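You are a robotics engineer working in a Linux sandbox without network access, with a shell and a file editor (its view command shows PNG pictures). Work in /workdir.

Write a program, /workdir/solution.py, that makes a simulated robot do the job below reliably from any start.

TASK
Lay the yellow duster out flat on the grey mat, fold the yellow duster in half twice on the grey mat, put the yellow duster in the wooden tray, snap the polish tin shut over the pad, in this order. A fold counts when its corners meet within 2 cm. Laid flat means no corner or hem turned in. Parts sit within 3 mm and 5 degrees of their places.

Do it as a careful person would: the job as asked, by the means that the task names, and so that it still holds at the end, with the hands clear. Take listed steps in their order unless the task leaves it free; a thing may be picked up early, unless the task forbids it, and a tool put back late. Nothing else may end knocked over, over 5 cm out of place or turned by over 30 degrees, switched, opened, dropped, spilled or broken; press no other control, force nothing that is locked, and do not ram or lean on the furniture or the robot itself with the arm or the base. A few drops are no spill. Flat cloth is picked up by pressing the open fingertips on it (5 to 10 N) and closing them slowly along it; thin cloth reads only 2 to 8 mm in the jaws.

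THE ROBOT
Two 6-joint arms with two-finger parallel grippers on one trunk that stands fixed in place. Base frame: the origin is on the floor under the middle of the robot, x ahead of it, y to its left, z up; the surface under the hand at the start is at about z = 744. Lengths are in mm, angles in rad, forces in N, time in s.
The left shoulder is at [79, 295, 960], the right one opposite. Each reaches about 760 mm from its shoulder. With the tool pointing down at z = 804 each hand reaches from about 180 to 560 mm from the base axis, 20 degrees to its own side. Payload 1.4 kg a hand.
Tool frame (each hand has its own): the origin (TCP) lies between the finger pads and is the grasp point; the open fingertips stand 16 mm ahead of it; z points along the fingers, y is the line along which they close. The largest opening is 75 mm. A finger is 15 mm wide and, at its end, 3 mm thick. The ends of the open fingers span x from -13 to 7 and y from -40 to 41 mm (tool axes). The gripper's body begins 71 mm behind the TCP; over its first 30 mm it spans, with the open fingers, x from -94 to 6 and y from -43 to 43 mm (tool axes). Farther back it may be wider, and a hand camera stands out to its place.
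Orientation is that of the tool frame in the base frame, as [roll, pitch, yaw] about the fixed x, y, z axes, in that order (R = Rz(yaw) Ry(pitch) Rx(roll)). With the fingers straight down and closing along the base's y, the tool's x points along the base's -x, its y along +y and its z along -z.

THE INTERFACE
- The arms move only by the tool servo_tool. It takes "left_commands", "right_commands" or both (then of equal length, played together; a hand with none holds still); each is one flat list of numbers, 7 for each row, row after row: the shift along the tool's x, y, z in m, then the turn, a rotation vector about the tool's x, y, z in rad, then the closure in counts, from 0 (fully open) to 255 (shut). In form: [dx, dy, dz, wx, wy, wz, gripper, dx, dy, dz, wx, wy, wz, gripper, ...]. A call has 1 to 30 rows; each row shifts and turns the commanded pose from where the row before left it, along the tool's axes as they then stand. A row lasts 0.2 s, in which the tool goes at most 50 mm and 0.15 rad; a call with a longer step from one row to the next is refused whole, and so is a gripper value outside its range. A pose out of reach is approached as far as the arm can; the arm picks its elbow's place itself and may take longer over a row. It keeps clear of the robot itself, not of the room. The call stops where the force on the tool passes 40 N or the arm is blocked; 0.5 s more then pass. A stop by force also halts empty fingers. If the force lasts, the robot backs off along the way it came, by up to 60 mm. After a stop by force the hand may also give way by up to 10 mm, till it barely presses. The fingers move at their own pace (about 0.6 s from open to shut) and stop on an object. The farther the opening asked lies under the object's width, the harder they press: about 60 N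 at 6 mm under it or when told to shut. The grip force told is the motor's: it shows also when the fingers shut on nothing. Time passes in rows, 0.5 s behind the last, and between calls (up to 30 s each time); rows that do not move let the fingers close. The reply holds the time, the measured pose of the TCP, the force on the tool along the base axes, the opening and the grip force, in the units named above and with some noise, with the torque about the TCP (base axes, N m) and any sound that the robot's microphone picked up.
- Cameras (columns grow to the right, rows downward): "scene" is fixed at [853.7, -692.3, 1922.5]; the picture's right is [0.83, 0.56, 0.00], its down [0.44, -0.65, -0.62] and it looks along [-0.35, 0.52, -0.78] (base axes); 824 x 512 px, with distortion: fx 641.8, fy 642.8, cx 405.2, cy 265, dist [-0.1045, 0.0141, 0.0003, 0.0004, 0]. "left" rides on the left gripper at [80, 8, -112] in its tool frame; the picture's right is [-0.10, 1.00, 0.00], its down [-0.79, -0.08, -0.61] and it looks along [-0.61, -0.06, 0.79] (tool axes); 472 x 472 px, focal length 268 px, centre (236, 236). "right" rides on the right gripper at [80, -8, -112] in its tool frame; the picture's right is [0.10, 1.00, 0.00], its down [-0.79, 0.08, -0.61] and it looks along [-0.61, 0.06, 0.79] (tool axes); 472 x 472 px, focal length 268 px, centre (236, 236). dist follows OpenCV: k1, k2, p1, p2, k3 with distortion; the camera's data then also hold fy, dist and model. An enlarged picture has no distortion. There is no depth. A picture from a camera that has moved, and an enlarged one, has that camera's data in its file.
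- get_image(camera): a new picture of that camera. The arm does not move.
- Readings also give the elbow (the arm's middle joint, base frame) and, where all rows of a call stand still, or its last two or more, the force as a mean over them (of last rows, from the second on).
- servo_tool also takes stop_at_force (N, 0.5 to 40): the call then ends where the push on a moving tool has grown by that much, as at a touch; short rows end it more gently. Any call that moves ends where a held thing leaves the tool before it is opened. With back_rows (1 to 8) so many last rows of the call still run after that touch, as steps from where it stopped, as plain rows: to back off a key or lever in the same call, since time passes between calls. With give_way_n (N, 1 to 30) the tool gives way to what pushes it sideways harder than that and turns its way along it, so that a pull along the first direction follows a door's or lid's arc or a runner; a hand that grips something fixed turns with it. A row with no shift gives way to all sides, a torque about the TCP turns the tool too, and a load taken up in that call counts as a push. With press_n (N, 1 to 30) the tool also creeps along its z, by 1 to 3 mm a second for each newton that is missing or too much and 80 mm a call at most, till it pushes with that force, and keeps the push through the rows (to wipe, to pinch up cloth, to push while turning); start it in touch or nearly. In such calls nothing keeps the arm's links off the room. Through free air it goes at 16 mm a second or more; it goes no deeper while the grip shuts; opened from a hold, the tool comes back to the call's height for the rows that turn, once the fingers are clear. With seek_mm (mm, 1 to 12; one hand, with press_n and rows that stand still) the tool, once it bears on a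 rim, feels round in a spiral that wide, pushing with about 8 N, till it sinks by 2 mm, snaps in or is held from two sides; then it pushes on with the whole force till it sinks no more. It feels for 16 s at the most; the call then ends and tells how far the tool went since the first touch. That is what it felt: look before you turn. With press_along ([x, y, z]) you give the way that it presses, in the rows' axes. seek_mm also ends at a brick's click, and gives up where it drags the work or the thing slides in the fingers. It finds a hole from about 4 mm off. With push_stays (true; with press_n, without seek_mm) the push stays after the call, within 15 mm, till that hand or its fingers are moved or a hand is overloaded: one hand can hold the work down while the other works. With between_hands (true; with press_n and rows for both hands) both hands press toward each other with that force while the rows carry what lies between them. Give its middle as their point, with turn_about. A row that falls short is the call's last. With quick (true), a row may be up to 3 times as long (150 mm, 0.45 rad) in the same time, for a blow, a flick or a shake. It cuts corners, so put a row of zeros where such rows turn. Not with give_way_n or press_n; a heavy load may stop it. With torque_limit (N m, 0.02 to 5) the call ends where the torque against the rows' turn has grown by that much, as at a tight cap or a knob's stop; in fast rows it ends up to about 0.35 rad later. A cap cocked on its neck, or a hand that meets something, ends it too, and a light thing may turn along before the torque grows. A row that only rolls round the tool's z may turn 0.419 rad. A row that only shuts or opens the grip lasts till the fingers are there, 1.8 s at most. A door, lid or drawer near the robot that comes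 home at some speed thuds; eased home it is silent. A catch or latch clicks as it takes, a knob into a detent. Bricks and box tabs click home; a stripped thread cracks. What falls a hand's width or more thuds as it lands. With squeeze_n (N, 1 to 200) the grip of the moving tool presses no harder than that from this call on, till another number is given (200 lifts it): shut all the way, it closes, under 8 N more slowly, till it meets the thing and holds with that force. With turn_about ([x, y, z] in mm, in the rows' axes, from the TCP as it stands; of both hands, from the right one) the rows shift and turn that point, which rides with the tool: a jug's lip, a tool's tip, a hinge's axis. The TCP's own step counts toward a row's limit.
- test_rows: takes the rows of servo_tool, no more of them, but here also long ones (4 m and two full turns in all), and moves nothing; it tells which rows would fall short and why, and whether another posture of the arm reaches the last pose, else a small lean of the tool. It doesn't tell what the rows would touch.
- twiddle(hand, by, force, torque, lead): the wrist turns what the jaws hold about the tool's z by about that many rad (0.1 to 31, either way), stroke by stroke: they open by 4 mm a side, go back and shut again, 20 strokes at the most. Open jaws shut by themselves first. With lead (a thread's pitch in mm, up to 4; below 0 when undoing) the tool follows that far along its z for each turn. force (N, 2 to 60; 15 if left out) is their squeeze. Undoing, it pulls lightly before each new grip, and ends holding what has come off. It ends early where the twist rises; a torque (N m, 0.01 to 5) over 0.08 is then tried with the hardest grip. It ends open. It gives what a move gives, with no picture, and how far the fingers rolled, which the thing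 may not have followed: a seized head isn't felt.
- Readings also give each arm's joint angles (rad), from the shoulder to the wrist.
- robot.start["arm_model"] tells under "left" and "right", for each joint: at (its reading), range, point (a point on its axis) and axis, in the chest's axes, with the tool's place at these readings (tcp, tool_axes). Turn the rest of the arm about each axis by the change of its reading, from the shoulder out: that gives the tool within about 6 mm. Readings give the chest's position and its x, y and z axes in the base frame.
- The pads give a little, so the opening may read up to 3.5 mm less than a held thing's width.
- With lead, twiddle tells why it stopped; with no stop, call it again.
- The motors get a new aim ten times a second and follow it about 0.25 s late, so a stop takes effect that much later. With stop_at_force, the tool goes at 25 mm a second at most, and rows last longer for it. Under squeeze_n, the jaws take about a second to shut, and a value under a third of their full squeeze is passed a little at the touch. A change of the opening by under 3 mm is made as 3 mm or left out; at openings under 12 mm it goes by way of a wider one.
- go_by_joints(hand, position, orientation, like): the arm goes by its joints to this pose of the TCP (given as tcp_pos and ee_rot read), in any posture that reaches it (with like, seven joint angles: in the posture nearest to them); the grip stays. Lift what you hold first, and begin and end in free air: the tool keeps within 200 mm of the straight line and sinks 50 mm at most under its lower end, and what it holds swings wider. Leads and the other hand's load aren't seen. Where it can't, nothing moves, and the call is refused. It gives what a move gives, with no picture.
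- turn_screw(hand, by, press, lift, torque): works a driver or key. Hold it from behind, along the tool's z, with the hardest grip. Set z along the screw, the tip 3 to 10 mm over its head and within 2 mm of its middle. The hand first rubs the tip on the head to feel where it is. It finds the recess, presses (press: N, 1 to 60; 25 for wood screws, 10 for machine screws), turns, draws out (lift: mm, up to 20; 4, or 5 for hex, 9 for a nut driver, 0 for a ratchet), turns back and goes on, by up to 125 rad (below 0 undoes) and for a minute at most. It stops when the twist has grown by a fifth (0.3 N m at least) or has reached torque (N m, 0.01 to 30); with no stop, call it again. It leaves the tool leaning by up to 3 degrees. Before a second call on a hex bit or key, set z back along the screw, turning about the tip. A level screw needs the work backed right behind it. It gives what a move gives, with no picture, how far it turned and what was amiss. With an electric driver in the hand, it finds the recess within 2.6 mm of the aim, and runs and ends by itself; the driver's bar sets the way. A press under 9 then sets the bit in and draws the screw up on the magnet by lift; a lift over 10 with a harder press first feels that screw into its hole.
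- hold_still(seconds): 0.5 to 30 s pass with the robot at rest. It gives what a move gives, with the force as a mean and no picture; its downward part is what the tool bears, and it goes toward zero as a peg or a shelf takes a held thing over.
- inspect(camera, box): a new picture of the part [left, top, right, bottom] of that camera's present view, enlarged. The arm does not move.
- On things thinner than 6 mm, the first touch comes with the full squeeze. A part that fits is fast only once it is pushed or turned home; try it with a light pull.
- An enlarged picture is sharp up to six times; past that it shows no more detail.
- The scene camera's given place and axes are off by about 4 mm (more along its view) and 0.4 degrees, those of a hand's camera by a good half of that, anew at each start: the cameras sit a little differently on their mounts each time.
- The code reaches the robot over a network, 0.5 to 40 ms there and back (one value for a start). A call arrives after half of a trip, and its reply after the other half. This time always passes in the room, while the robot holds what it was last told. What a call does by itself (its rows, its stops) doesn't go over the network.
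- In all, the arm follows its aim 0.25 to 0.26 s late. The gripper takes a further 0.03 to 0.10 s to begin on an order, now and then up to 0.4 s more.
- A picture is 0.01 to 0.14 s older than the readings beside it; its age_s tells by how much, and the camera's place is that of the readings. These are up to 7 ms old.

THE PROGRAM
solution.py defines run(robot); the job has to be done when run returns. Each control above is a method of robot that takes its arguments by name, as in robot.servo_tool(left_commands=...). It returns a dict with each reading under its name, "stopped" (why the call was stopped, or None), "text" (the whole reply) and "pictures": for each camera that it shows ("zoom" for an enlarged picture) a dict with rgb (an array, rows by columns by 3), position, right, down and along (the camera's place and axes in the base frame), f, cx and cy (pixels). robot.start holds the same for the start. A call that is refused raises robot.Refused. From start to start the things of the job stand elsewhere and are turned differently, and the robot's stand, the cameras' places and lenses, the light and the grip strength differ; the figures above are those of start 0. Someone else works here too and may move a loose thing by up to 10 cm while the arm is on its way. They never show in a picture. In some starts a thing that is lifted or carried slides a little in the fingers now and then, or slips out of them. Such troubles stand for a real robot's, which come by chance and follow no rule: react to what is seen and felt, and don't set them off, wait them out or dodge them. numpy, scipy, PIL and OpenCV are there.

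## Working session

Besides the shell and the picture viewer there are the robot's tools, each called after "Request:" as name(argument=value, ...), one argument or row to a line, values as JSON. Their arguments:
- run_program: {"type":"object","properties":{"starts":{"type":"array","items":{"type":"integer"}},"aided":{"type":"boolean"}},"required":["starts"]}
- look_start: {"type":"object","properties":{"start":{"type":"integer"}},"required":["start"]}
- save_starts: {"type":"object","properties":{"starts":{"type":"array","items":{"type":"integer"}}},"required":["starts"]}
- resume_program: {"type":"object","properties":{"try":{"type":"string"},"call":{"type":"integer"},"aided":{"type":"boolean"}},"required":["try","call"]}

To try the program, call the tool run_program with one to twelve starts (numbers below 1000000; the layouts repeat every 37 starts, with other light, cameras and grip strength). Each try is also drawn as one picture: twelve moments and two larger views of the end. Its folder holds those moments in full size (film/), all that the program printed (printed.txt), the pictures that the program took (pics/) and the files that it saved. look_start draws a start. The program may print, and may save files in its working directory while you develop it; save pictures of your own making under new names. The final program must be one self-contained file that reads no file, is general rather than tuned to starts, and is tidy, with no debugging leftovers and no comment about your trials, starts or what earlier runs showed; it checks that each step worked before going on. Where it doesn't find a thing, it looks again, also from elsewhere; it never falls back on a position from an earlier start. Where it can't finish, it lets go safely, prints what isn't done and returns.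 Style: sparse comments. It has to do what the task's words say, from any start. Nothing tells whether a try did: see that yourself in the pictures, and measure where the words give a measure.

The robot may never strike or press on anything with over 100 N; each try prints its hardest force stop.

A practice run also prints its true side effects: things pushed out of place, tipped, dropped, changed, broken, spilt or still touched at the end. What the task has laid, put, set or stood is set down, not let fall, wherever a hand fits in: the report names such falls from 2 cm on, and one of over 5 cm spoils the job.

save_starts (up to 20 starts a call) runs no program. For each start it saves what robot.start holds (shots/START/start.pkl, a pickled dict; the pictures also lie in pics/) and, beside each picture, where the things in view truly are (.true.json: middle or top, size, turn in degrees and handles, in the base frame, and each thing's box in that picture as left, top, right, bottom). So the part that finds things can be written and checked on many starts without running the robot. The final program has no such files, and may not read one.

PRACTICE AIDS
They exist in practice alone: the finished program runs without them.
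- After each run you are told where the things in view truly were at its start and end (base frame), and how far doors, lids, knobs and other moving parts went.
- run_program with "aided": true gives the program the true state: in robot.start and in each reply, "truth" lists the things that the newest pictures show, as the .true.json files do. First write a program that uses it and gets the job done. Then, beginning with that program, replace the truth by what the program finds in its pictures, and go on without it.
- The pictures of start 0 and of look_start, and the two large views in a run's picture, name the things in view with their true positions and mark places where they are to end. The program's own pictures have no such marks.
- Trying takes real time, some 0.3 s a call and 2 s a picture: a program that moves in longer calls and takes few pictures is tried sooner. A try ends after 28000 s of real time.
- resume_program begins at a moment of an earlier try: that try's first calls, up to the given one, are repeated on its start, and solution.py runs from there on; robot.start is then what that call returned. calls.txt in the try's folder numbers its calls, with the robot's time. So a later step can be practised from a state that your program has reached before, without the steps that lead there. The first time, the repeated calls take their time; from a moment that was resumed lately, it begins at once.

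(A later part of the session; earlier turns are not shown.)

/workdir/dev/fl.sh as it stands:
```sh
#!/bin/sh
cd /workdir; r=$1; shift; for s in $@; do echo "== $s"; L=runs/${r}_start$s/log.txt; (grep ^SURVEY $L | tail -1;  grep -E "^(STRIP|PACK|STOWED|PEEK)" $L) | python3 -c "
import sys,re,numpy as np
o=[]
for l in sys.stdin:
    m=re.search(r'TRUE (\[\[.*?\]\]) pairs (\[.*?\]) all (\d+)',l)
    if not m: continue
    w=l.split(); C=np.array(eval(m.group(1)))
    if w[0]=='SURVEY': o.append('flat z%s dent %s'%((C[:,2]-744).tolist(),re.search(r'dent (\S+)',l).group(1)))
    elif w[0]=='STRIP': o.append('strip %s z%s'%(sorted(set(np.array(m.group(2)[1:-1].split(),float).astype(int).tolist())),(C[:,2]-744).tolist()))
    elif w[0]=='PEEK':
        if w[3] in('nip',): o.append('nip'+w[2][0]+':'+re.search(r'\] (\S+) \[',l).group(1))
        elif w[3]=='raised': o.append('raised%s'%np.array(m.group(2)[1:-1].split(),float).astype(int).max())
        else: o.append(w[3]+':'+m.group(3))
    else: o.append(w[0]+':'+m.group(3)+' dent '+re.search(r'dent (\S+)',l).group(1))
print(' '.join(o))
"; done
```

```bash
cd /workdir; cat src/50_hands.py src/60_duster.py
```

```text
# ---------------------------------------------------------------- pinching and carrying cloth

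class Pinch:
    """Where the inner fingertip bears, the way to the outer one and the gap between them.

    The inner fingertip stays in its place as they close, unless the pinch is even.
    """

    def __init__(self, inner, out, gap, even=False, play=0.45, facing=None, thickness=0):
        self.out, self.gap, self.play, self.facing, self.thickness = out, gap, play, facing, thickness
        self.centre = inner + out * gap / 2
        self.slide = 0 if even else gap / 2


def tip_pinch(tip, other=None):
    """A corner is pinched along the hem that leads to the other point; any other tip across the rim."""
    if other is None or tip.quality < 0.55:
        return Pinch(tip.point + 38 * tip.inward, -tip.inward, 44)
    sign = 1 if across(tip.inward) @ (other - tip.point) > 0 else -1
    along, side = (toward(heading(tip.inward) + way * sign * tip.angle / 2) for way in (1, -1))
    return Pinch(tip.point + 8 * side + 32 * along, -along, 40)


def hem_pinch(corner, along, back, facing):
    """A pinch across the hem that runs along from a corner, with both fingertips on the cloth."""
    return Pinch(corner + HEM_INSET * along + HEM_BITE * back, -back, 42, play=0.15, facing=facing)


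def even_pinch(centre, out, facing=None, gap=40):
    return Pinch(centre - out * gap / 2, out, gap, even=True, facing=facing)


HEM_INSET, HEM_BITE = 10.0, 51.0


class Hands:
    """The two hands at work on cloth."""

    def __init__(self, bench):
        self.bench, self.rig = bench, bench.rig
        self.outer, self.bite = {}, {}

    def pose_for(self, hand, pinch, near=None):
        """A pose with both fingertips on the mat, or None."""
        rig, tip = self.rig, at(pinch.centre, MAT_Z)
        square = heading(pinch.out) + np.pi / 2
        near = next(azimuth for azimuth in (near, pinch.facing, bearing(hand, tip) / 2) if azimuth is not None)

        def cost(flip, swing, tilt):
            return 1.5 * abs(swing) + abs(tilt - 0.05) + 0.5 * abs(wrap(square + flip + swing - near))

        options = itertools.product((0, np.pi), np.linspace(-pinch.play, pinch.play, 7), np.arange(-0.5, 0.66, 0.05))
        for flip, swing, tilt in sorted(options, key=lambda option: cost(*option)):
            R = tool(square + flip + swing, tilt)
            if rig.reaches(hand, tip, R) and rig.reaches(hand, tip + 60 * UP, R, 0.02) and self.bench.clears(tip, R):
                return tip + at(toward(square + flip + swing), 0) * np.clip(40 * tilt - 3, -8, 4), R
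        return None

    def poses_for(self, pinches):
        """A pose for each hand's pinch, or None if the hands cannot take them together."""
        poses = {hand: self.pose_for(hand, pinch) for hand, pinch in pinches.items()}
        return poses if all(poses.values()) and (len(poses) < 2 or clearance(poses) > 55) else None

    def hover(self, poses, height):
        self.rig.go({hand: [(tip + max(height, 130) * UP, R, OPEN), (tip + height * UP, R, OPEN)]
                     for hand, (tip, R) in poses.items()}, rest=1)

    def holds(self, hand):
        return self.rig.grip[hand] > 250 and self.rig.gap(hand) > 1.0

    def level(self, hand):
        """Rocks the hand until both fingertips bear alike."""
        rig, last = self.rig, 0
        for _ in range(5):
            R = rig.pose(hand)[1]
            uneven = 1000 * rig.torque(hand) @ R[:, 0] / max(rig.force(hand)[2], 6) / (rig.gap(hand) / 2 + 3)
            note('   uneven', float(uneven), 'slope', float(57.3 * R[2, 1]))
            if abs(uneven) < 0.5:
                return
            crossed = last * uneven < 0
            self.bench.press(hand, (None, R @ turn([np.sign(uneven) * (0.011 if crossed else 0.022), 0, 0]), None), rows=2)
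            if crossed:
                return
            last = uneven

    def sloped(self, hand, R, thickness, gap):
        """R, rocked so that the outer fingertip is on the mat while the inner one is on the cloth."""
        return R @ turn([self.outer[hand] * min(thickness / (gap + 3), 0.2), 0, 0])

    def gather(self, hand, R, thickness):
        """Closes in steps and moves the hand along, so that the inner fingertip does not drag the top layer."""
        rig = self.rig
        start, wide, out, lead = rig.tip(hand), rig.gap(hand), self.outward(hand), 4.0
        for gap in (*np.linspace(wide, 13, 4)[1:], 0):
            lag = (wide - max(gap, 4)) / 2 + (rig.tip(hand) - start) @ out
            turned = self.sloped(hand, R, thickness, (gap + rig.gap(hand)) / 2)
            self.bench.press(hand, [(rig.tip(hand) - lead * out, turned, None),
                                    (rig.tip(hand) - (lead + lag) * out, None, closure(gap))], rows=2)
            lag = (wide - rig.gap(hand)) / 2 + (rig.tip(hand) - start) @ out
            note('   gather', rig.gap(hand), 'lead', float(lead), 'lag', float(lag), 'slope', float(-57.3 * self.outer[hand] * rig.pose(hand)[1][2, 1]), 'outer', float(-self.outer[hand] * 1000 * rig.torque(hand) @ R[:, 0] / max(rig.force(hand)[2], 6) / (rig.gap(hand) / 2 + 3)))
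            lead = np.clip(lead + 0.7 * lag, 0, 10)

    def alight(self, hand, pinch, pose):
        """Sets the open fingertips down."""
        tip, R = pose
        self.outer[hand], self.bite[hand] = np.sign(R[:2, 1] @ pinch.out), pinch.gap
        for height in (30, 6):
            self.rig.move({hand: (tip + height * UP, self.sloped(hand, R, pinch.thickness, pinch.gap), closure(pinch.gap))}, step=30)
        self.bench.touch(hand)

    def nip(self, hand, pinch, pose):
        """Presses the open fingertips on the cloth and closes them along it."""
        rig = self.rig
        tip, R = pose
        self.alight(hand, pinch, pose)
        err = rig.tip(hand) - tip #dev
        if pinch.thickness:
            self.gather(hand, R, pinch.thickness)
        else:
            self.level(hand)
            self.bench.press(hand, (rig.tip(hand) - self.outward(hand) * pinch.slide, None, SHUT), rows=7)
        for _ in range(2):
            if rig.grip[hand] < SHUT:
                self.bench.press(hand, (None, None, SHUT), rows=3)
        if rig.grip[hand] < SHUT or rig.gap(hand) > 4:
            rig.move({hand: (None, None, SHUT)})
        note('NIP', hand, '=>', rig.gap(hand), 'at', tip[:2], 'err', err, 'att', attitude(hand, tip, R) * 57.3)
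        return self.holds(hand)

    def grasp(self, hand, aim):
        """From the hover, pinches where aim(attempt) sees fit, until the cloth is caught."""
        rig = self.rig
        hover = rig.pose(hand)
        for attempt in range(3):
            pinch = aim(attempt)
            pose = self.pose_for(hand, pinch, attitude(hand, *hover)[2])
            if pose is None:
                break
            if self.nip(hand, pinch, pose):
                return
            rig.move({hand: [(rig.tip(hand) + 20 * UP, None, None), (*hover, OPEN)]}, rest=1)
        raise Setback('the fingers do not catch the duster')

    def lift(self, hands, height):
        self.rig.go({hand: (at(self.rig.tip(hand), MAT_Z + height), None, None) for hand in hands})
        self.confirm(hands)

    def confirm(self, hands):
        if not all(map(self.holds, hands)):
            raise Setback('the duster slipped out of the fingers')

    def span(self):
        return norm(self.rig.tip(LEFT) - self.rig.tip(RIGHT))

    def stretch(self, most, step=26):
        """Draws the hands apart until the cloth is taut; tells their distance."""
        rig = self.rig
        for _ in range(16):
            self.confirm(HANDS)
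            apart = unit(rig.tip(RIGHT) - rig.tip(LEFT))
            pull = (rig.force(LEFT) - rig.force(RIGHT)) @ apart / 2
            if pull > 3 or self.span() > most:
                break
            size = step if pull < 1.5 else step / 2
            rig.move({hand: (rig.tip(hand) + share * size * apart, None, None)
                      for hand, share in zip(HANDS, (-0.35, 0.65))})
        note('stretch', self.span(), float(pull))
        return self.span() - min(3 * max(pull, 0), 14)

    def carry(self, stance, stops, **options):
        """Takes the hands through (x, y, height) in the work frame; stance holds each one's (offset, R)."""
        work = self.bench.work
        self.rig.go({hand: [(at(work.world(vec(x, y) + offset), MAT_Z + height), R, None) for x, y, height in stops]
                     for hand, (offset, R) in stance.items()}, **options)
        self.confirm(stance)

    def outward(self, hand):
        return at(unit(self.rig.pose(hand)[1][:2, 1]), 0) * self.outer[hand]

    def withdraw(self, hands):
        rig = self.rig
        rig.move({hand: (rig.tip(hand) - 80 * rig.pose(hand)[1][:, 2], None, None) for hand in hands})

    def let_go(self, hands, gap=36, shift=0):
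        """Opens just above the table; with a shift, the outer fingertip gives way to the cloth."""
        rig = self.rig
        rig.move({hand: (rig.tip(hand) + shift * self.outward(hand), None, closure(gap)) for hand in hands}, rows=3)
        self.withdraw(hands)

    def smooth_out(self):
        """Opens while pressing, so that the outer fingertips draw the pinched ridge flat."""
        rig = self.rig
        for hand in HANDS:
            self.bench.touch(hand, 6)
        rig.move({hand: (rig.tip(hand) + (self.bite[hand] / 2 + 12) * self.outward(hand), None, closure(self.bite[hand] + 4))
                  for hand in HANDS}, rows=7, press_n=6)
        self.withdraw(HANDS)

    def smooth(self, hand, point, out, slack):
        """Sets the fingertips on both sides of a pleat by the rim and spreads them."""
        rig = self.rig
        pinch = Pinch(point - 48 * out, out, 40, play=0.3)
        pose = self.pose_for(hand, pinch)
        if pose:
            self.hover({hand: pose}, 60)
            self.alight(hand, pinch, pose)
            self.level(hand)
            self.bench.press(hand, (rig.tip(hand) + slack / 2 * self.outward(hand), None, closure(40 + slack)), rows=6)
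            rig.move({hand: (rig.tip(hand) + 90 * UP, None, None)})

    def prodding(self, hand, point, azimuths):
        """The steepest way for the shut fingers to touch the point, or None."""
        tip = at(point, MAT_Z)
        ways = [self.rig.leaned(hand, tip, tool(azimuth)) for azimuth in azimuths]
        return next((R for R in ways if self.rig.reaches(hand, tip, R) and self.bench.clears(tip, R)), None)

    def pat(self, hand, point, out, R):
        """Combs a curled corner outward and presses it down."""
        rig = self.rig
        start = point - 52 * out
        rig.go({hand: [(at(start, MAT_Z + height), R, closure(2)) for height in (50, 14)]}, step=30)
        level = self.bench.touch(hand, 5)
        rig.settle({hand: (at(start, level + 7), R, None)})
        rig.move({hand: (at(point - 22 * out, level + 6), R, None)}, step=12)
        note('   comb', rig.tip(hand) - at(point, level), rig.force(hand))
        rig.move({hand: (at(point + 3 * out, level + 5), R, None)}, step=12)
        note('   comb', rig.tip(hand) - at(point, level), rig.force(hand))
        rig.move({hand: [(rig.tip(hand) + 20 * UP, R, None), (at(point - 10 * out, level + 20), R, None), (at(point - 10 * out, level + 8), R, None)]})
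        self.bench.touch(hand, 8)
        self.bench.press(hand, (rig.tip(hand) + at(8 * out, 0), None, None), rows=2)
        rig.move({hand: [(rig.tip(hand) + height * UP, None, None) for height in (15, 90)]})

    def give_back(self):
        """Lowers whatever cloth is still held onto the mat, and lets go."""
        rig = self.rig
        holding = [hand for hand in HANDS if self.holds(hand)]
        for hand in set(HANDS) - set(holding):
            rig.move({hand: (None, None, closure(max(rig.gap(hand), 30)))})
            self.bench.park([hand])
        if holding:
            middle = np.mean([rig.tip(hand) for hand in holding], axis=0)
            place = at(self.bench.mat.world(np.clip(self.bench.mat.local(middle), -60, 60)), middle[2])
            place[0] = np.clip(place[0], 380, 520)
            if middle[2] < MAT_Z + 25:
                place = middle
            over = {hand: rig.tip(hand) + place - middle for hand in holding}
            rig.move({hand: [(tip, None, None), (at(tip, MAT_Z + 12), None, None)] for hand, tip in over.items()})
            self.let_go(holding)


# ---------------------------------------------------------------- the duster

NEAR_EDGE, RIGHT_EDGE, FAR_EDGE, LEFT_EDGE = range(4)
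TRAY_SIDE, TRAY_INSIDE, TRAY_RIM = 240.0, 226.0, 770.0
SIDEWAYS = {LEFT: 1, RIGHT: -1}
FACING = {LEFT: -np.pi / 2, RIGHT: None}


class Duster:
    """Spreading, folding and stowing the duster. Places are in the work frame, which is square with the mat."""

    def __init__(self, bench):
        self.bench, self.rig, self.hands = bench, bench.rig, Hands(bench)
        self.mat_x, self.mat_y = bench.work.local(bench.mat.origin)
        self.near = self.mat_x - MAT_HALF[0]
        self.front = np.clip(290, self.near + 12, self.near + 110)
        self.middle = np.clip(0, self.mat_y - 58, self.mat_y + 58)
        self.chance = np.random.default_rng(0)

    def look(self, *cameras, besides=()):
        bench = self.bench
        views = [bench.scene_view() if camera == SCENE else bench.sighted(camera) for camera in cameras]
        outline = Outline(bench.mat, [*besides, *views])
        show(self.bench, outline)
        return outline

    def survey(self, x=150):
        spots = {hand: self.bench.work.world((self.front + x, self.middle + 110 * side)) for hand, side in SIDEWAYS.items()}
        self.rig.go({hand: self.bench.overlook(hand, spot) for hand, spot in spots.items()}, rest=1)
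        outline = self.look(SCENE, *HANDS)
        if outline.sure.mean() < 0.97 and outline.area > 0.9 * SIDE ** 2:
            hidden = outline.rim[~outline.sure]
            spots = {hand: max(hidden, key=lambda point: side * point[1]) for hand, side in SIDEWAYS.items()}
            hand = min(HANDS, key=lambda hand: norm(spots[hand] - ARM_BASE[hand][:2]))
            self.bench.park(set(HANDS) - {hand})
            self.rig.go({hand: self.bench.overlook(hand, (spots[hand] + outline.centre) / 2 - [70, 0])}, rest=1)
            outline = self.look(SCENE, hand, besides=outline.views)
        return outline

    def approach(self, poses, outline, height=70):
        """Hovers over the poses and makes sure that the duster still lies as it did."""
        if not poses:
            raise Setback('the duster is out of reach')
        self.hands.hover(poses, height)
        close = self.look(SCENE, *poses)
        if close.strayed(outline) > 12:
            raise Setback('the duster has been moved')
        return close

    def corners_seen(self, camera, *guesses):
        """These corners as the camera sees them now."""
        points = [tip.point for tip in self.look(camera).tips() if tip.angle < 2.1]
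        return [min(points + [guess], key=lambda point: 18 if point is guess else norm(point - guess)) for guess in guesses]
< truncated lines 305-434 >
...+ 0.3 * (x < ahead.min() + 25) * (tip.angle < 2.3)

        def merit(left, right):
            return (worth(left) + worth(right) + 0.7 * (left.link(right) + right.link(left))
                    + np.interp(norm(left.point - right.point), (170, 340, 420), (0, 0.3, -0.2)) + self.chance.normal(0, whim))

        def uncrossed(left, right):
            forward, aside = left.point - right.point
            return np.hypot(forward, aside) > 170 and aside > (60 if forward < 0 else -0.15 * forward)

        pairs = [(merit(*pair), *pair) for pair in itertools.permutations(tips, 2) if uncrossed(*pair)]
        for score, left, right in sorted(pairs, key=lambda pair: -pair[0])[:20]:
            for others in ((right.point, left.point), (None, None)):
                choice = dict(zip(HANDS, zip((left, right), others)))
                if score > least and self.hands.poses_for({hand: tip_pinch(*aim) for hand, aim in choice.items()}):
                    note('LAY pair', round(score, 2), left.point, right.point, 'q', float(left.quality), float(right.quality), 'links', float(left.link(right)), float(right.link(left)), others[0] is not None)
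                    return choice
        return None

    def take_tips(self, choice, outline):
        """Pinches each hand's (tip, other point) where a close look shows it."""
        close = self.approach(self.hands.poses_for({hand: tip_pinch(*aim) for hand, aim in choice.items()}), outline)
        for hand, (tip, other) in choice.items():
            def aim(attempt):
                tips = (self.look(SCENE, hand) if attempt else close).tips()
                seen = min(tips + [tip], key=lambda found: norm(found.point - tip.point) + 25 * (found is tip))
                seen.quality = tip.quality
                pinch = tip_pinch(seen, other if attempt < 2 else None)
                return pinch if self.hands.pose_for(hand, pinch) else tip_pinch(tip, other)

            self.hands.grasp(hand, aim)
        self.hands.lift(choice, 70)

    def trail(self, choice, outline):
        """Hangs the duster from two tips and draws it away over the mat, so that its free corners lie nearest."""
        hands = self.hands
        self.take_tips(choice, outline)
        span = hands.span()
        y = min(self.middle, self.mat_y + 215 - span / 2)
        hands.carry(self.stance(span - 5, y), [(480, y, 380)])
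        span = hands.stretch(430)
        snap(self, 'taut')
        y, hem = min(self.middle, self.mat_y + 205 - span / 2), max(self.front + 20, 335)
        stops = ((-75, 385), (-60, 335), (100, 215), (275, 135), (285, 14))
        hands.carry(self.stance(span, y), [(hem + x, y, height) for x, height in stops])
        hands.let_go(HANDS)

    def fetch(self, outline, tips, high):
        """Draws the duster across the mat by one tip, to where both hands can get at it."""
        rig, hands, work = self.rig, self.hands, self.bench.work
        goal = work.world((max(self.front, 330) + 130, self.middle - 20))
        way = unit(goal - outline.centre) if norm(goal - outline.centre) > 40 else -work.y
        aims = [(hand, tip) for tip in tips or outline.tips() for hand in HANDS if hands.pose_for(hand, tip_pinch(tip))]
        if not aims:
            raise Setback('the duster is out of reach')
        if high:
            hand, tip = max(aims, key=lambda aim: aim[1].quality + 0.2 * (aim[0] == RIGHT) + self.chance.normal(0, 0.1))
        else:
            hand, tip = max(aims, key=lambda aim: aim[1].point @ way + 60 * ((aim[0] == RIGHT) == (way[1] < 0)))
        note('FETCH', hand, high, tip.point)
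        self.bench.park(set(HANDS) - {hand})
        self.take_tips({hand: (tip, None)}, outline)
        if high:
            x, side = max(self.front + 50, 350), -SIDEWAYS[hand]
            stops = [(x + 60, 0, 400), (x, 150, 400), (x + 50, -40, 200), (x + 130, -190, 70), (x + 140, -200, 12)]
            hands.carry({hand: (vec(0, 0), tool(0))}, [(x, self.mat_y + side * y, height) for x, y, height in stops])
        else:
            end = self.bench.mat.local(rig.tip(hand)[:2] + goal - outline.centre + 80 * way)
            end = self.bench.mat.world(np.clip(end, -190, 190))
            end[0] = np.clip(end[0], 340, 580)
            rig.go({hand: [(at(end, MAT_Z + height), None, None) for height in (70, 12)]})
        hands.let_go([hand])

    # folding

    def fold_once(self, outline):
        """Lifts the duster by the middles of its sides and trails both halves away from the crease."""
        hands, work = self.hands, self.bench.work
        flat = Rectangle(outline, work)
        note('SURVEY', *flatness(self, outline))
        sides = {LEFT: flat.corners[[0, 3]], RIGHT: flat.corners[[1, 2]]}

        def pinch(hand, near, far):
            out = unit(near - far)
            return even_pinch((near + far) / 2 + SIDEWAYS[hand] * 12 * across(out), out, FACING[hand])

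        self.approach(hands.poses_for({hand: pinch(hand, *sides[hand]) for hand in HANDS}), outline, 140)
        for hand in HANDS:
            hands.grasp(hand, lambda _: pinch(hand, *self.corners_seen(hand, *sides[hand])))
        hands.lift(HANDS, 200)
        stance = self.square_stance(SIDE - 2 * 12 + 5)
        crease, y = max(self.near + 16, 300), np.clip(-205, self.mat_y - 62, self.mat_y + 62)
        hands.carry(stance, [(crease + 280, y, 200)], rest=3)
        snap(self, 'half')
        stops = [(265, 160), (205, 130), (60, 40), (30, 16), (16, 7)]
        hands.carry(stance, [(crease + x, y, height) for x, height in stops], step=36)
        hands.let_go(HANDS, 30, 14)
        outline = self.survey(crease + 85 - self.front)
        strip = Rectangle(outline, work)
        note('STRIP', 'lengths', strip.lengths, 'dent', float(strip.dent), 'flat was', flat.lengths, measure())
        if strip.dent > 14 or abs(strip.lengths - [flat.width, flat.depth / 2] * 2).max() > 14:
            fault('the first fold is not neat')
        return outline

    def fold_twice(self, outline):
        """Takes the strip's left corners, draws it toward them and lays them on its right corners."""
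        rig, hands, work = self.rig, self.hands, self.bench.work
        strip = Rectangle(outline, work)
        frame = Frame((0, 0), strip.yaw)

        def pinch(hand, corner):
            if hand == LEFT:
                return Pinch(corner + frame.world((18, -23)), toward(strip.yaw + 2.21), 41, play=0.2, facing=strip.yaw - 2.5, thickness=4)
            return Pinch(corner + frame.world((-17, -29)), toward(strip.yaw + 1.72), 40, play=0.05, facing=strip.yaw + 0.15, thickness=6)

        def take(hand, index):
            hands.grasp(hand, lambda _: pinch(hand, self.look(SCENE, hand).corner(strip.corners[index], strip.inward(index))))

        def held(*attitudes):
            return {hand: from_attitude(vec(*work.world((x, y)), work.yaw + azimuth)) for hand, (x, y, azimuth) in zip(HANDS, attitudes)}

        def carry(tips, attitudes, stops):
            hands.carry({hand: (work.local(tips[hand]), attitudes[hand]) for hand in tips}, stops, step=36, rest=2)

        raised, low = held((-0.5, -0.56, -2.3), (0.9, -0.15, 0.3)), held((-0.45, -0.4, -2.75), (0.9, -0.1, 0.15))
        rig.go({RIGHT: (at(work.world(work.local(strip.centre) + [0, -150]), MAT_Z + 260), tool(work.yaw), None)})
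        self.approach(hands.poses_for({LEFT: pinch(LEFT, strip.corners[0])}), outline, 75)
        take(LEFT, 0)
        rig.go({LEFT: (rig.tip(LEFT) + 10 * UP, raised[LEFT], None)})
        self.approach(hands.poses_for({RIGHT: pinch(RIGHT, strip.corners[3])}), outline, 75)
        for attempt in range(3):
            take(RIGHT, 3)
            peek(rig, RIGHT, 'nip')
            tips = {hand: rig.tip(hand)[:2] for hand in HANDS}
            if self.peels_both(strip.corners[3], frame):
                break
        else:
            raise Setback('the fingers do not catch both layers')
        note('CLEAR', clearance({hand: rig.pose(hand) for hand in HANDS}))
        drag = min(self.mat_y + 240, 30) - work.local(strip.centre)[1]
        carry(tips, raised, [(0, -35, 70), (0, drag / 2 - 85, 220), (0, drag - 133, 220), (0, drag - 150, 165)])
        note('CLEAR', clearance({hand: rig.pose(hand) for hand in HANDS}))
        guesses = strip.corners[[1, 2]] + drag * work.y
        seen = self.look(SCENE)
        ends = [seen.corner(guess, strip.inward(index), 40) for guess, index in zip(guesses, (1, 2))]
        note('ENDS guessed', guesses.ravel(), 'seen', np.ravel(ends), measure())
        tips = {hand: end + frame.world(inset) for hand, end, inset in zip(HANDS, ends, ((14, 28), (-19, 29)))}
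        carry(tips, low, [(0, 125, 115), (0, 75, 60)])
        shift = self.look(RIGHT).corner(ends[1], strip.inward(2)) - ends[1]
        note('ENDS shift', shift, measure())
        tips = {hand: tip + shift for hand, tip in tips.items()}
        carry(tips, low, [(0, 45, 26), (0, 0, 15)])
        rig.settle({hand: (at(tips[hand], MAT_Z + 14), None, None) for hand in HANDS})
        peek(rig, RIGHT, 'laid', half=130)
        rig.move({LEFT: [(rig.tip(LEFT) - at(10 * frame.y, -2), None, closure(22)), (rig.tip(LEFT) - at(30 * frame.y, -8), None, None)]}, rows=3)
        hands.withdraw([LEFT])
        hem = np.mean(ends, 0) + shift
        self.pin(ends[1] + shift + frame.world((-45, strip.width / 2)), frame)
        peek(rig, RIGHT, 'pinned', half=130)
        rig.move({RIGHT: [(rig.tip(RIGHT) + 3 * UP, None, closure(16)), (rig.tip(RIGHT) - at(40 * frame.y, -5), None, None)]}, rows=3)
        peek(rig, RIGHT, 'freed', half=130)
        self.iron(ends[1] + shift, frame)
        self.bench.park([RIGHT])
        rig.go({LEFT: self.bench.overlook(LEFT, hem + 90 * work.y, 360)}, rest=1)
        outline = self.look(LEFT)
        pack = Rectangle(outline, work)
        note('PACK', 'lengths', pack.lengths, 'dent', float(pack.dent), 'strip was', strip.lengths, measure())
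        closeup(self, outline)
        if pack.dent > 16 or abs(pack.lengths - [strip.width / 2, strip.depth] * 2).max() > 16:
            fault('the second fold is not neat')
        return outline

    def peels_both(self, corner, frame):
        """Peels the held corner back; if a layer stays on the mat, puts it down again."""
        rig = self.rig
        tip, R = rig.pose(RIGHT)
        rig.go({RIGHT: (tip + at(-45 * frame.y, 50), R, None)}, rest=1, step=30)
        view = rig.look(RIGHT)
        spots = Grid(Frame(corner + frame.world((-18, -20)), frame.yaw), 14, 2).level(MAT_Z + 2)
        left = np.nanmean(view.sample(view.yellow(), spots))
        marked(view, spots, f'peel {left:.2f}')
        if left < 0.25 and self.hands.holds(RIGHT):
            return True
        rig.go({RIGHT: [(tip + at(8 * frame.y, 22), R, None), (tip + at(3 * frame.y, 7), R, None)]}, step=25)
        self.hands.let_go([RIGHT], 30, 14)
        return False

    def pin(self, crease, frame):
        """Presses the left hand's fingertips on the folded duster just inside its crease."""
        rig, R = self.rig, tool(frame.yaw)
        rig.go({LEFT: [(at(rig.tip(LEFT), MAT_Z + 100), None, closure(2)), (at(crease, MAT_Z + 90), R, None)]}, rest=1)
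        along, beyond = Frame(crease, frame.yaw).local(self.look(LEFT).rim).T
        edge = beyond[(abs(along) < 25) & (abs(beyond) < 25)]
        note('PIN', float(np.median(edge)) if len(edge) else None, clearance({hand: rig.pose(hand) for hand in HANDS}))
        spot = crease + frame.y * ((np.median(edge) if len(edge) else 0) - 15)
        rig.go({LEFT: [(at(spot, MAT_Z + height), R, None) for height in (50, 18)]}, step=30)
        self.bench.touch(LEFT)
        self.bench.press(LEFT, force=22, push_stays=True)

    def iron(self, corner, frame):
        """Strokes the corners of the pinned duster flat."""
        rig, bench = self.rig, self.bench
        R, start = from_attitude(vec(*frame.world((0.4, -0.2)), frame.yaw + 0.1)), at(corner + frame.world((-13, 55)), MAT_Z)
        rig.go({RIGHT: [(rig.tip(RIGHT) + 40 * UP, None, None), (start + 55 * UP, R, closure(4)), (start + 16 * UP, R, None)]}, step=30)
        note('CLEAR', clearance({hand: rig.pose(hand) for hand in HANDS}))
        bench.touch(RIGHT, 4)
        pin = rig.tip(LEFT) #dev
        bench.press(RIGHT, (rig.tip(RIGHT) - at(80 * frame.y, 0), None, None), rows=10, force=4)
        note('IRON', rig.tip(RIGHT) - start, rig.force(RIGHT), rig.force(LEFT), rig.tip(LEFT) - pin)
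        rig.go({RIGHT: (rig.tip(RIGHT) + 60 * UP, None, None)})
        peek(rig, RIGHT, 'after', at(corner, 750), half=60)
        rig.go({LEFT: [(rig.tip(LEFT) + height * UP, None, None) for height in (14, 90)]}, step=14)
        peek(rig, RIGHT, 'unpinned', at(corner, 750), half=60)

    # stowing

    def find_tray(self):
        bench, rig = self.bench, self.rig
        for spot in ((0, 400), (-60, 330), (40, 470)):
            rig.go({LEFT: bench.overlook(LEFT, bench.mat.world(spot), 440)}, rest=1)
            tray = self.tray_in([bench.sighted(LEFT), bench.scene_view()])
            if tray:
                return tray
        raise Setback('the wooden tray is not in sight')

    def tray_in(self, views):
        """The tray's frame, or None."""
        try:
            outline = Outline(Frame(self.bench.mat.world((0, 300)), self.bench.mat.yaw), views, View.wooden, TRAY_RIM - 3, 3)
        except Setback:
            return None
        shape = Rectangle(outline, self.bench.work)
        note('TRAY', shape.centre, shape.lengths, float(shape.dent), true('wooden tray'))
        return Frame(shape.centre, shape.yaw) if shape.misfit(TRAY_SIDE, TRAY_SIDE) < 25 else None

    def stow(self, outline):
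        """Takes the folded duster by its crease and trails it over the tray's rim."""
        rig, hands, bench = self.rig, self.hands, self.bench
        pack = Rectangle(outline, bench.work)
        tray = self.find_tray()
        middle, along = pack.middle(LEFT_EDGE)
        pinch = Pinch(middle + 34 * across(along), -across(along), 46, thickness=4)
        self.approach(hands.poses_for({LEFT: pinch}), outline)
        hands.grasp(LEFT, lambda _: pinch)
        peek(rig, LEFT, 'nip', half=200)
        hands.lift([LEFT], 50)
        peek(rig, LEFT, 'lifted', half=200)
        tray = self.tray_in([bench.scene_view()]) or tray
        stops = [(-165, 55), (-120, 75), (-70, 72), (-10, 48), (35, 28), (74, 13)]
        rig.go({LEFT: [(at(tray.world((0, y)), MAT_Z + height), tool(tray.yaw), None) for y, height in stops]}, step=30)
        hands.confirm([LEFT])
        peek(rig, LEFT, 'down', half=200)
        hands.let_go([LEFT], 30, 8)
        rig.go({LEFT: bench.overlook(LEFT, tray.origin, 380)}, rest=1)
        outline = self.look(LEFT)
        tray = self.tray_in(outline.views) or tray
        pack = Rectangle(outline, tray)
        note('STOWED', 'lengths', pack.lengths, 'dent', float(pack.dent), 'reach', tray.local(outline.rim).min(0), tray.local(outline.rim).max(0), measure())
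```

```bash
cd /workdir; sh dev/fl.sh 050 0 1 2 3 4 5 9 10 16 19 29 22 2>&1 | cut -c1-420
```

```text
== 0
flat z[2, 1, 1, 5] dent 7.83 patted:504 patted:502 strip [5, 7] z[6, 1, 1, 7] nipr:2.8 raised13 laid:34 pinned:33 freed:21 after:13 unpinned:13 PACK:13 dent 4.42 nipl:3.2 lifted:17 down:34 STOWED:33 dent 10.6
== 1
flat z[1, 1, 15, 1] dent 140.3
== 2
flat z[6, 1, 1, 10] dent 7.62 patted:500 patted:503 strip [6, 11] z[8, 4, 1, 12] nipr:1.8 raised69 laid:249 pinned:250 freed:250 after:256 unpinned:256 PACK:256 dent 19.98 nipl:4.0 lifted:244 down:245 STOWED:254 dent 27.65
== 3
flat z[1, 2, 1, 11] dent 11.44 patted:503 patted:504 strip [17, 36] z[1, 1, 1, 14]
== 4
flat z[6, 2, 1, 20] dent 8.91 patted:503 patted:503 strip [1, 30] z[1, 1, 2, 22] nipr:4.7 raised15 laid:29 pinned:30 freed:22 after:12 unpinned:12 PACK:12 dent 6.38 nipl:9.0 lifted:17 down:24 STOWED:24 dent 11.17
== 5
flat z[1, 2, 7, 1] dent 9.51 patted:499 patted:499 patted:499 strip [7, 10] z[1, 6, 10, 1] nipr:5.9 raised58 laid:277 pinned:267 freed:267 after:268 unpinned:268 PACK:268 dent 31.34 nipl:6.6 lifted:266 down:265 STOWED:268 dent 30.97
== 9
flat z[1, 10, 1, 8] dent 9.67 patted:497 patted:499 patted:499 strip [5, 17] z[3, 1, 1, 12] nipr:3.8 raised6 laid:36 pinned:37 freed:32 after:30 unpinned:30 PACK:30 dent 16.26 nipl:8.0 lifted:32 down:45 STOWED:44 dent 5.78
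== 10
flat z[1, 4, 5, 2] dent 6.22 patted:501 patted:504 strip [5, 11] z[1, 6, 12, 1] nipr:2.2 raised12 laid:36 pinned:37 freed:16 after:9 unpinned:10 PACK:10 dent 6.31 nipl:3.6 lifted:15 down:26 STOWED:25 dent 8.59
== 16
flat z[15, 1, 46, 11] dent 41.77
== 19
flat z[1, 12, 3, 5] dent 8.38 patted:500 patted:501 strip [3, 7] z[4, 1, 3, 6] nipr:1.8 raised62 laid:251 pinned:250 freed:252 after:256 unpinned:256 PACK:256 dent 22.07 nipl:4.2 lifted:249 down:250 STOWED:256 dent 13.65
== 29
flat z[4, 1, 1, 24] dent 10.01 patted:499 patted:503 strip [6, 34] z[6, 1, 1, 25] nipr:1.8 raised74 laid:285 pinned:286 freed:286 after:291 unpinned:291 PACK:291 dent 37.05 nipl:3.1 lifted:285 down:304 STOWED:306 dent 47.46
== 22
flat z[1, 1, 1, 1] dent 6.65 patted:501 patted:501 strip [3, 8] z[3, 6, 1, 1] nipr:1.8 raised79 nipr:1.8 raised89 laid:276 pinned:278 freed:280 after:287 unpinned:286 PACK:286 dent 22.55 nipl:2.1 lifted:268 down:252 STOWED:251 dent 79.22
```

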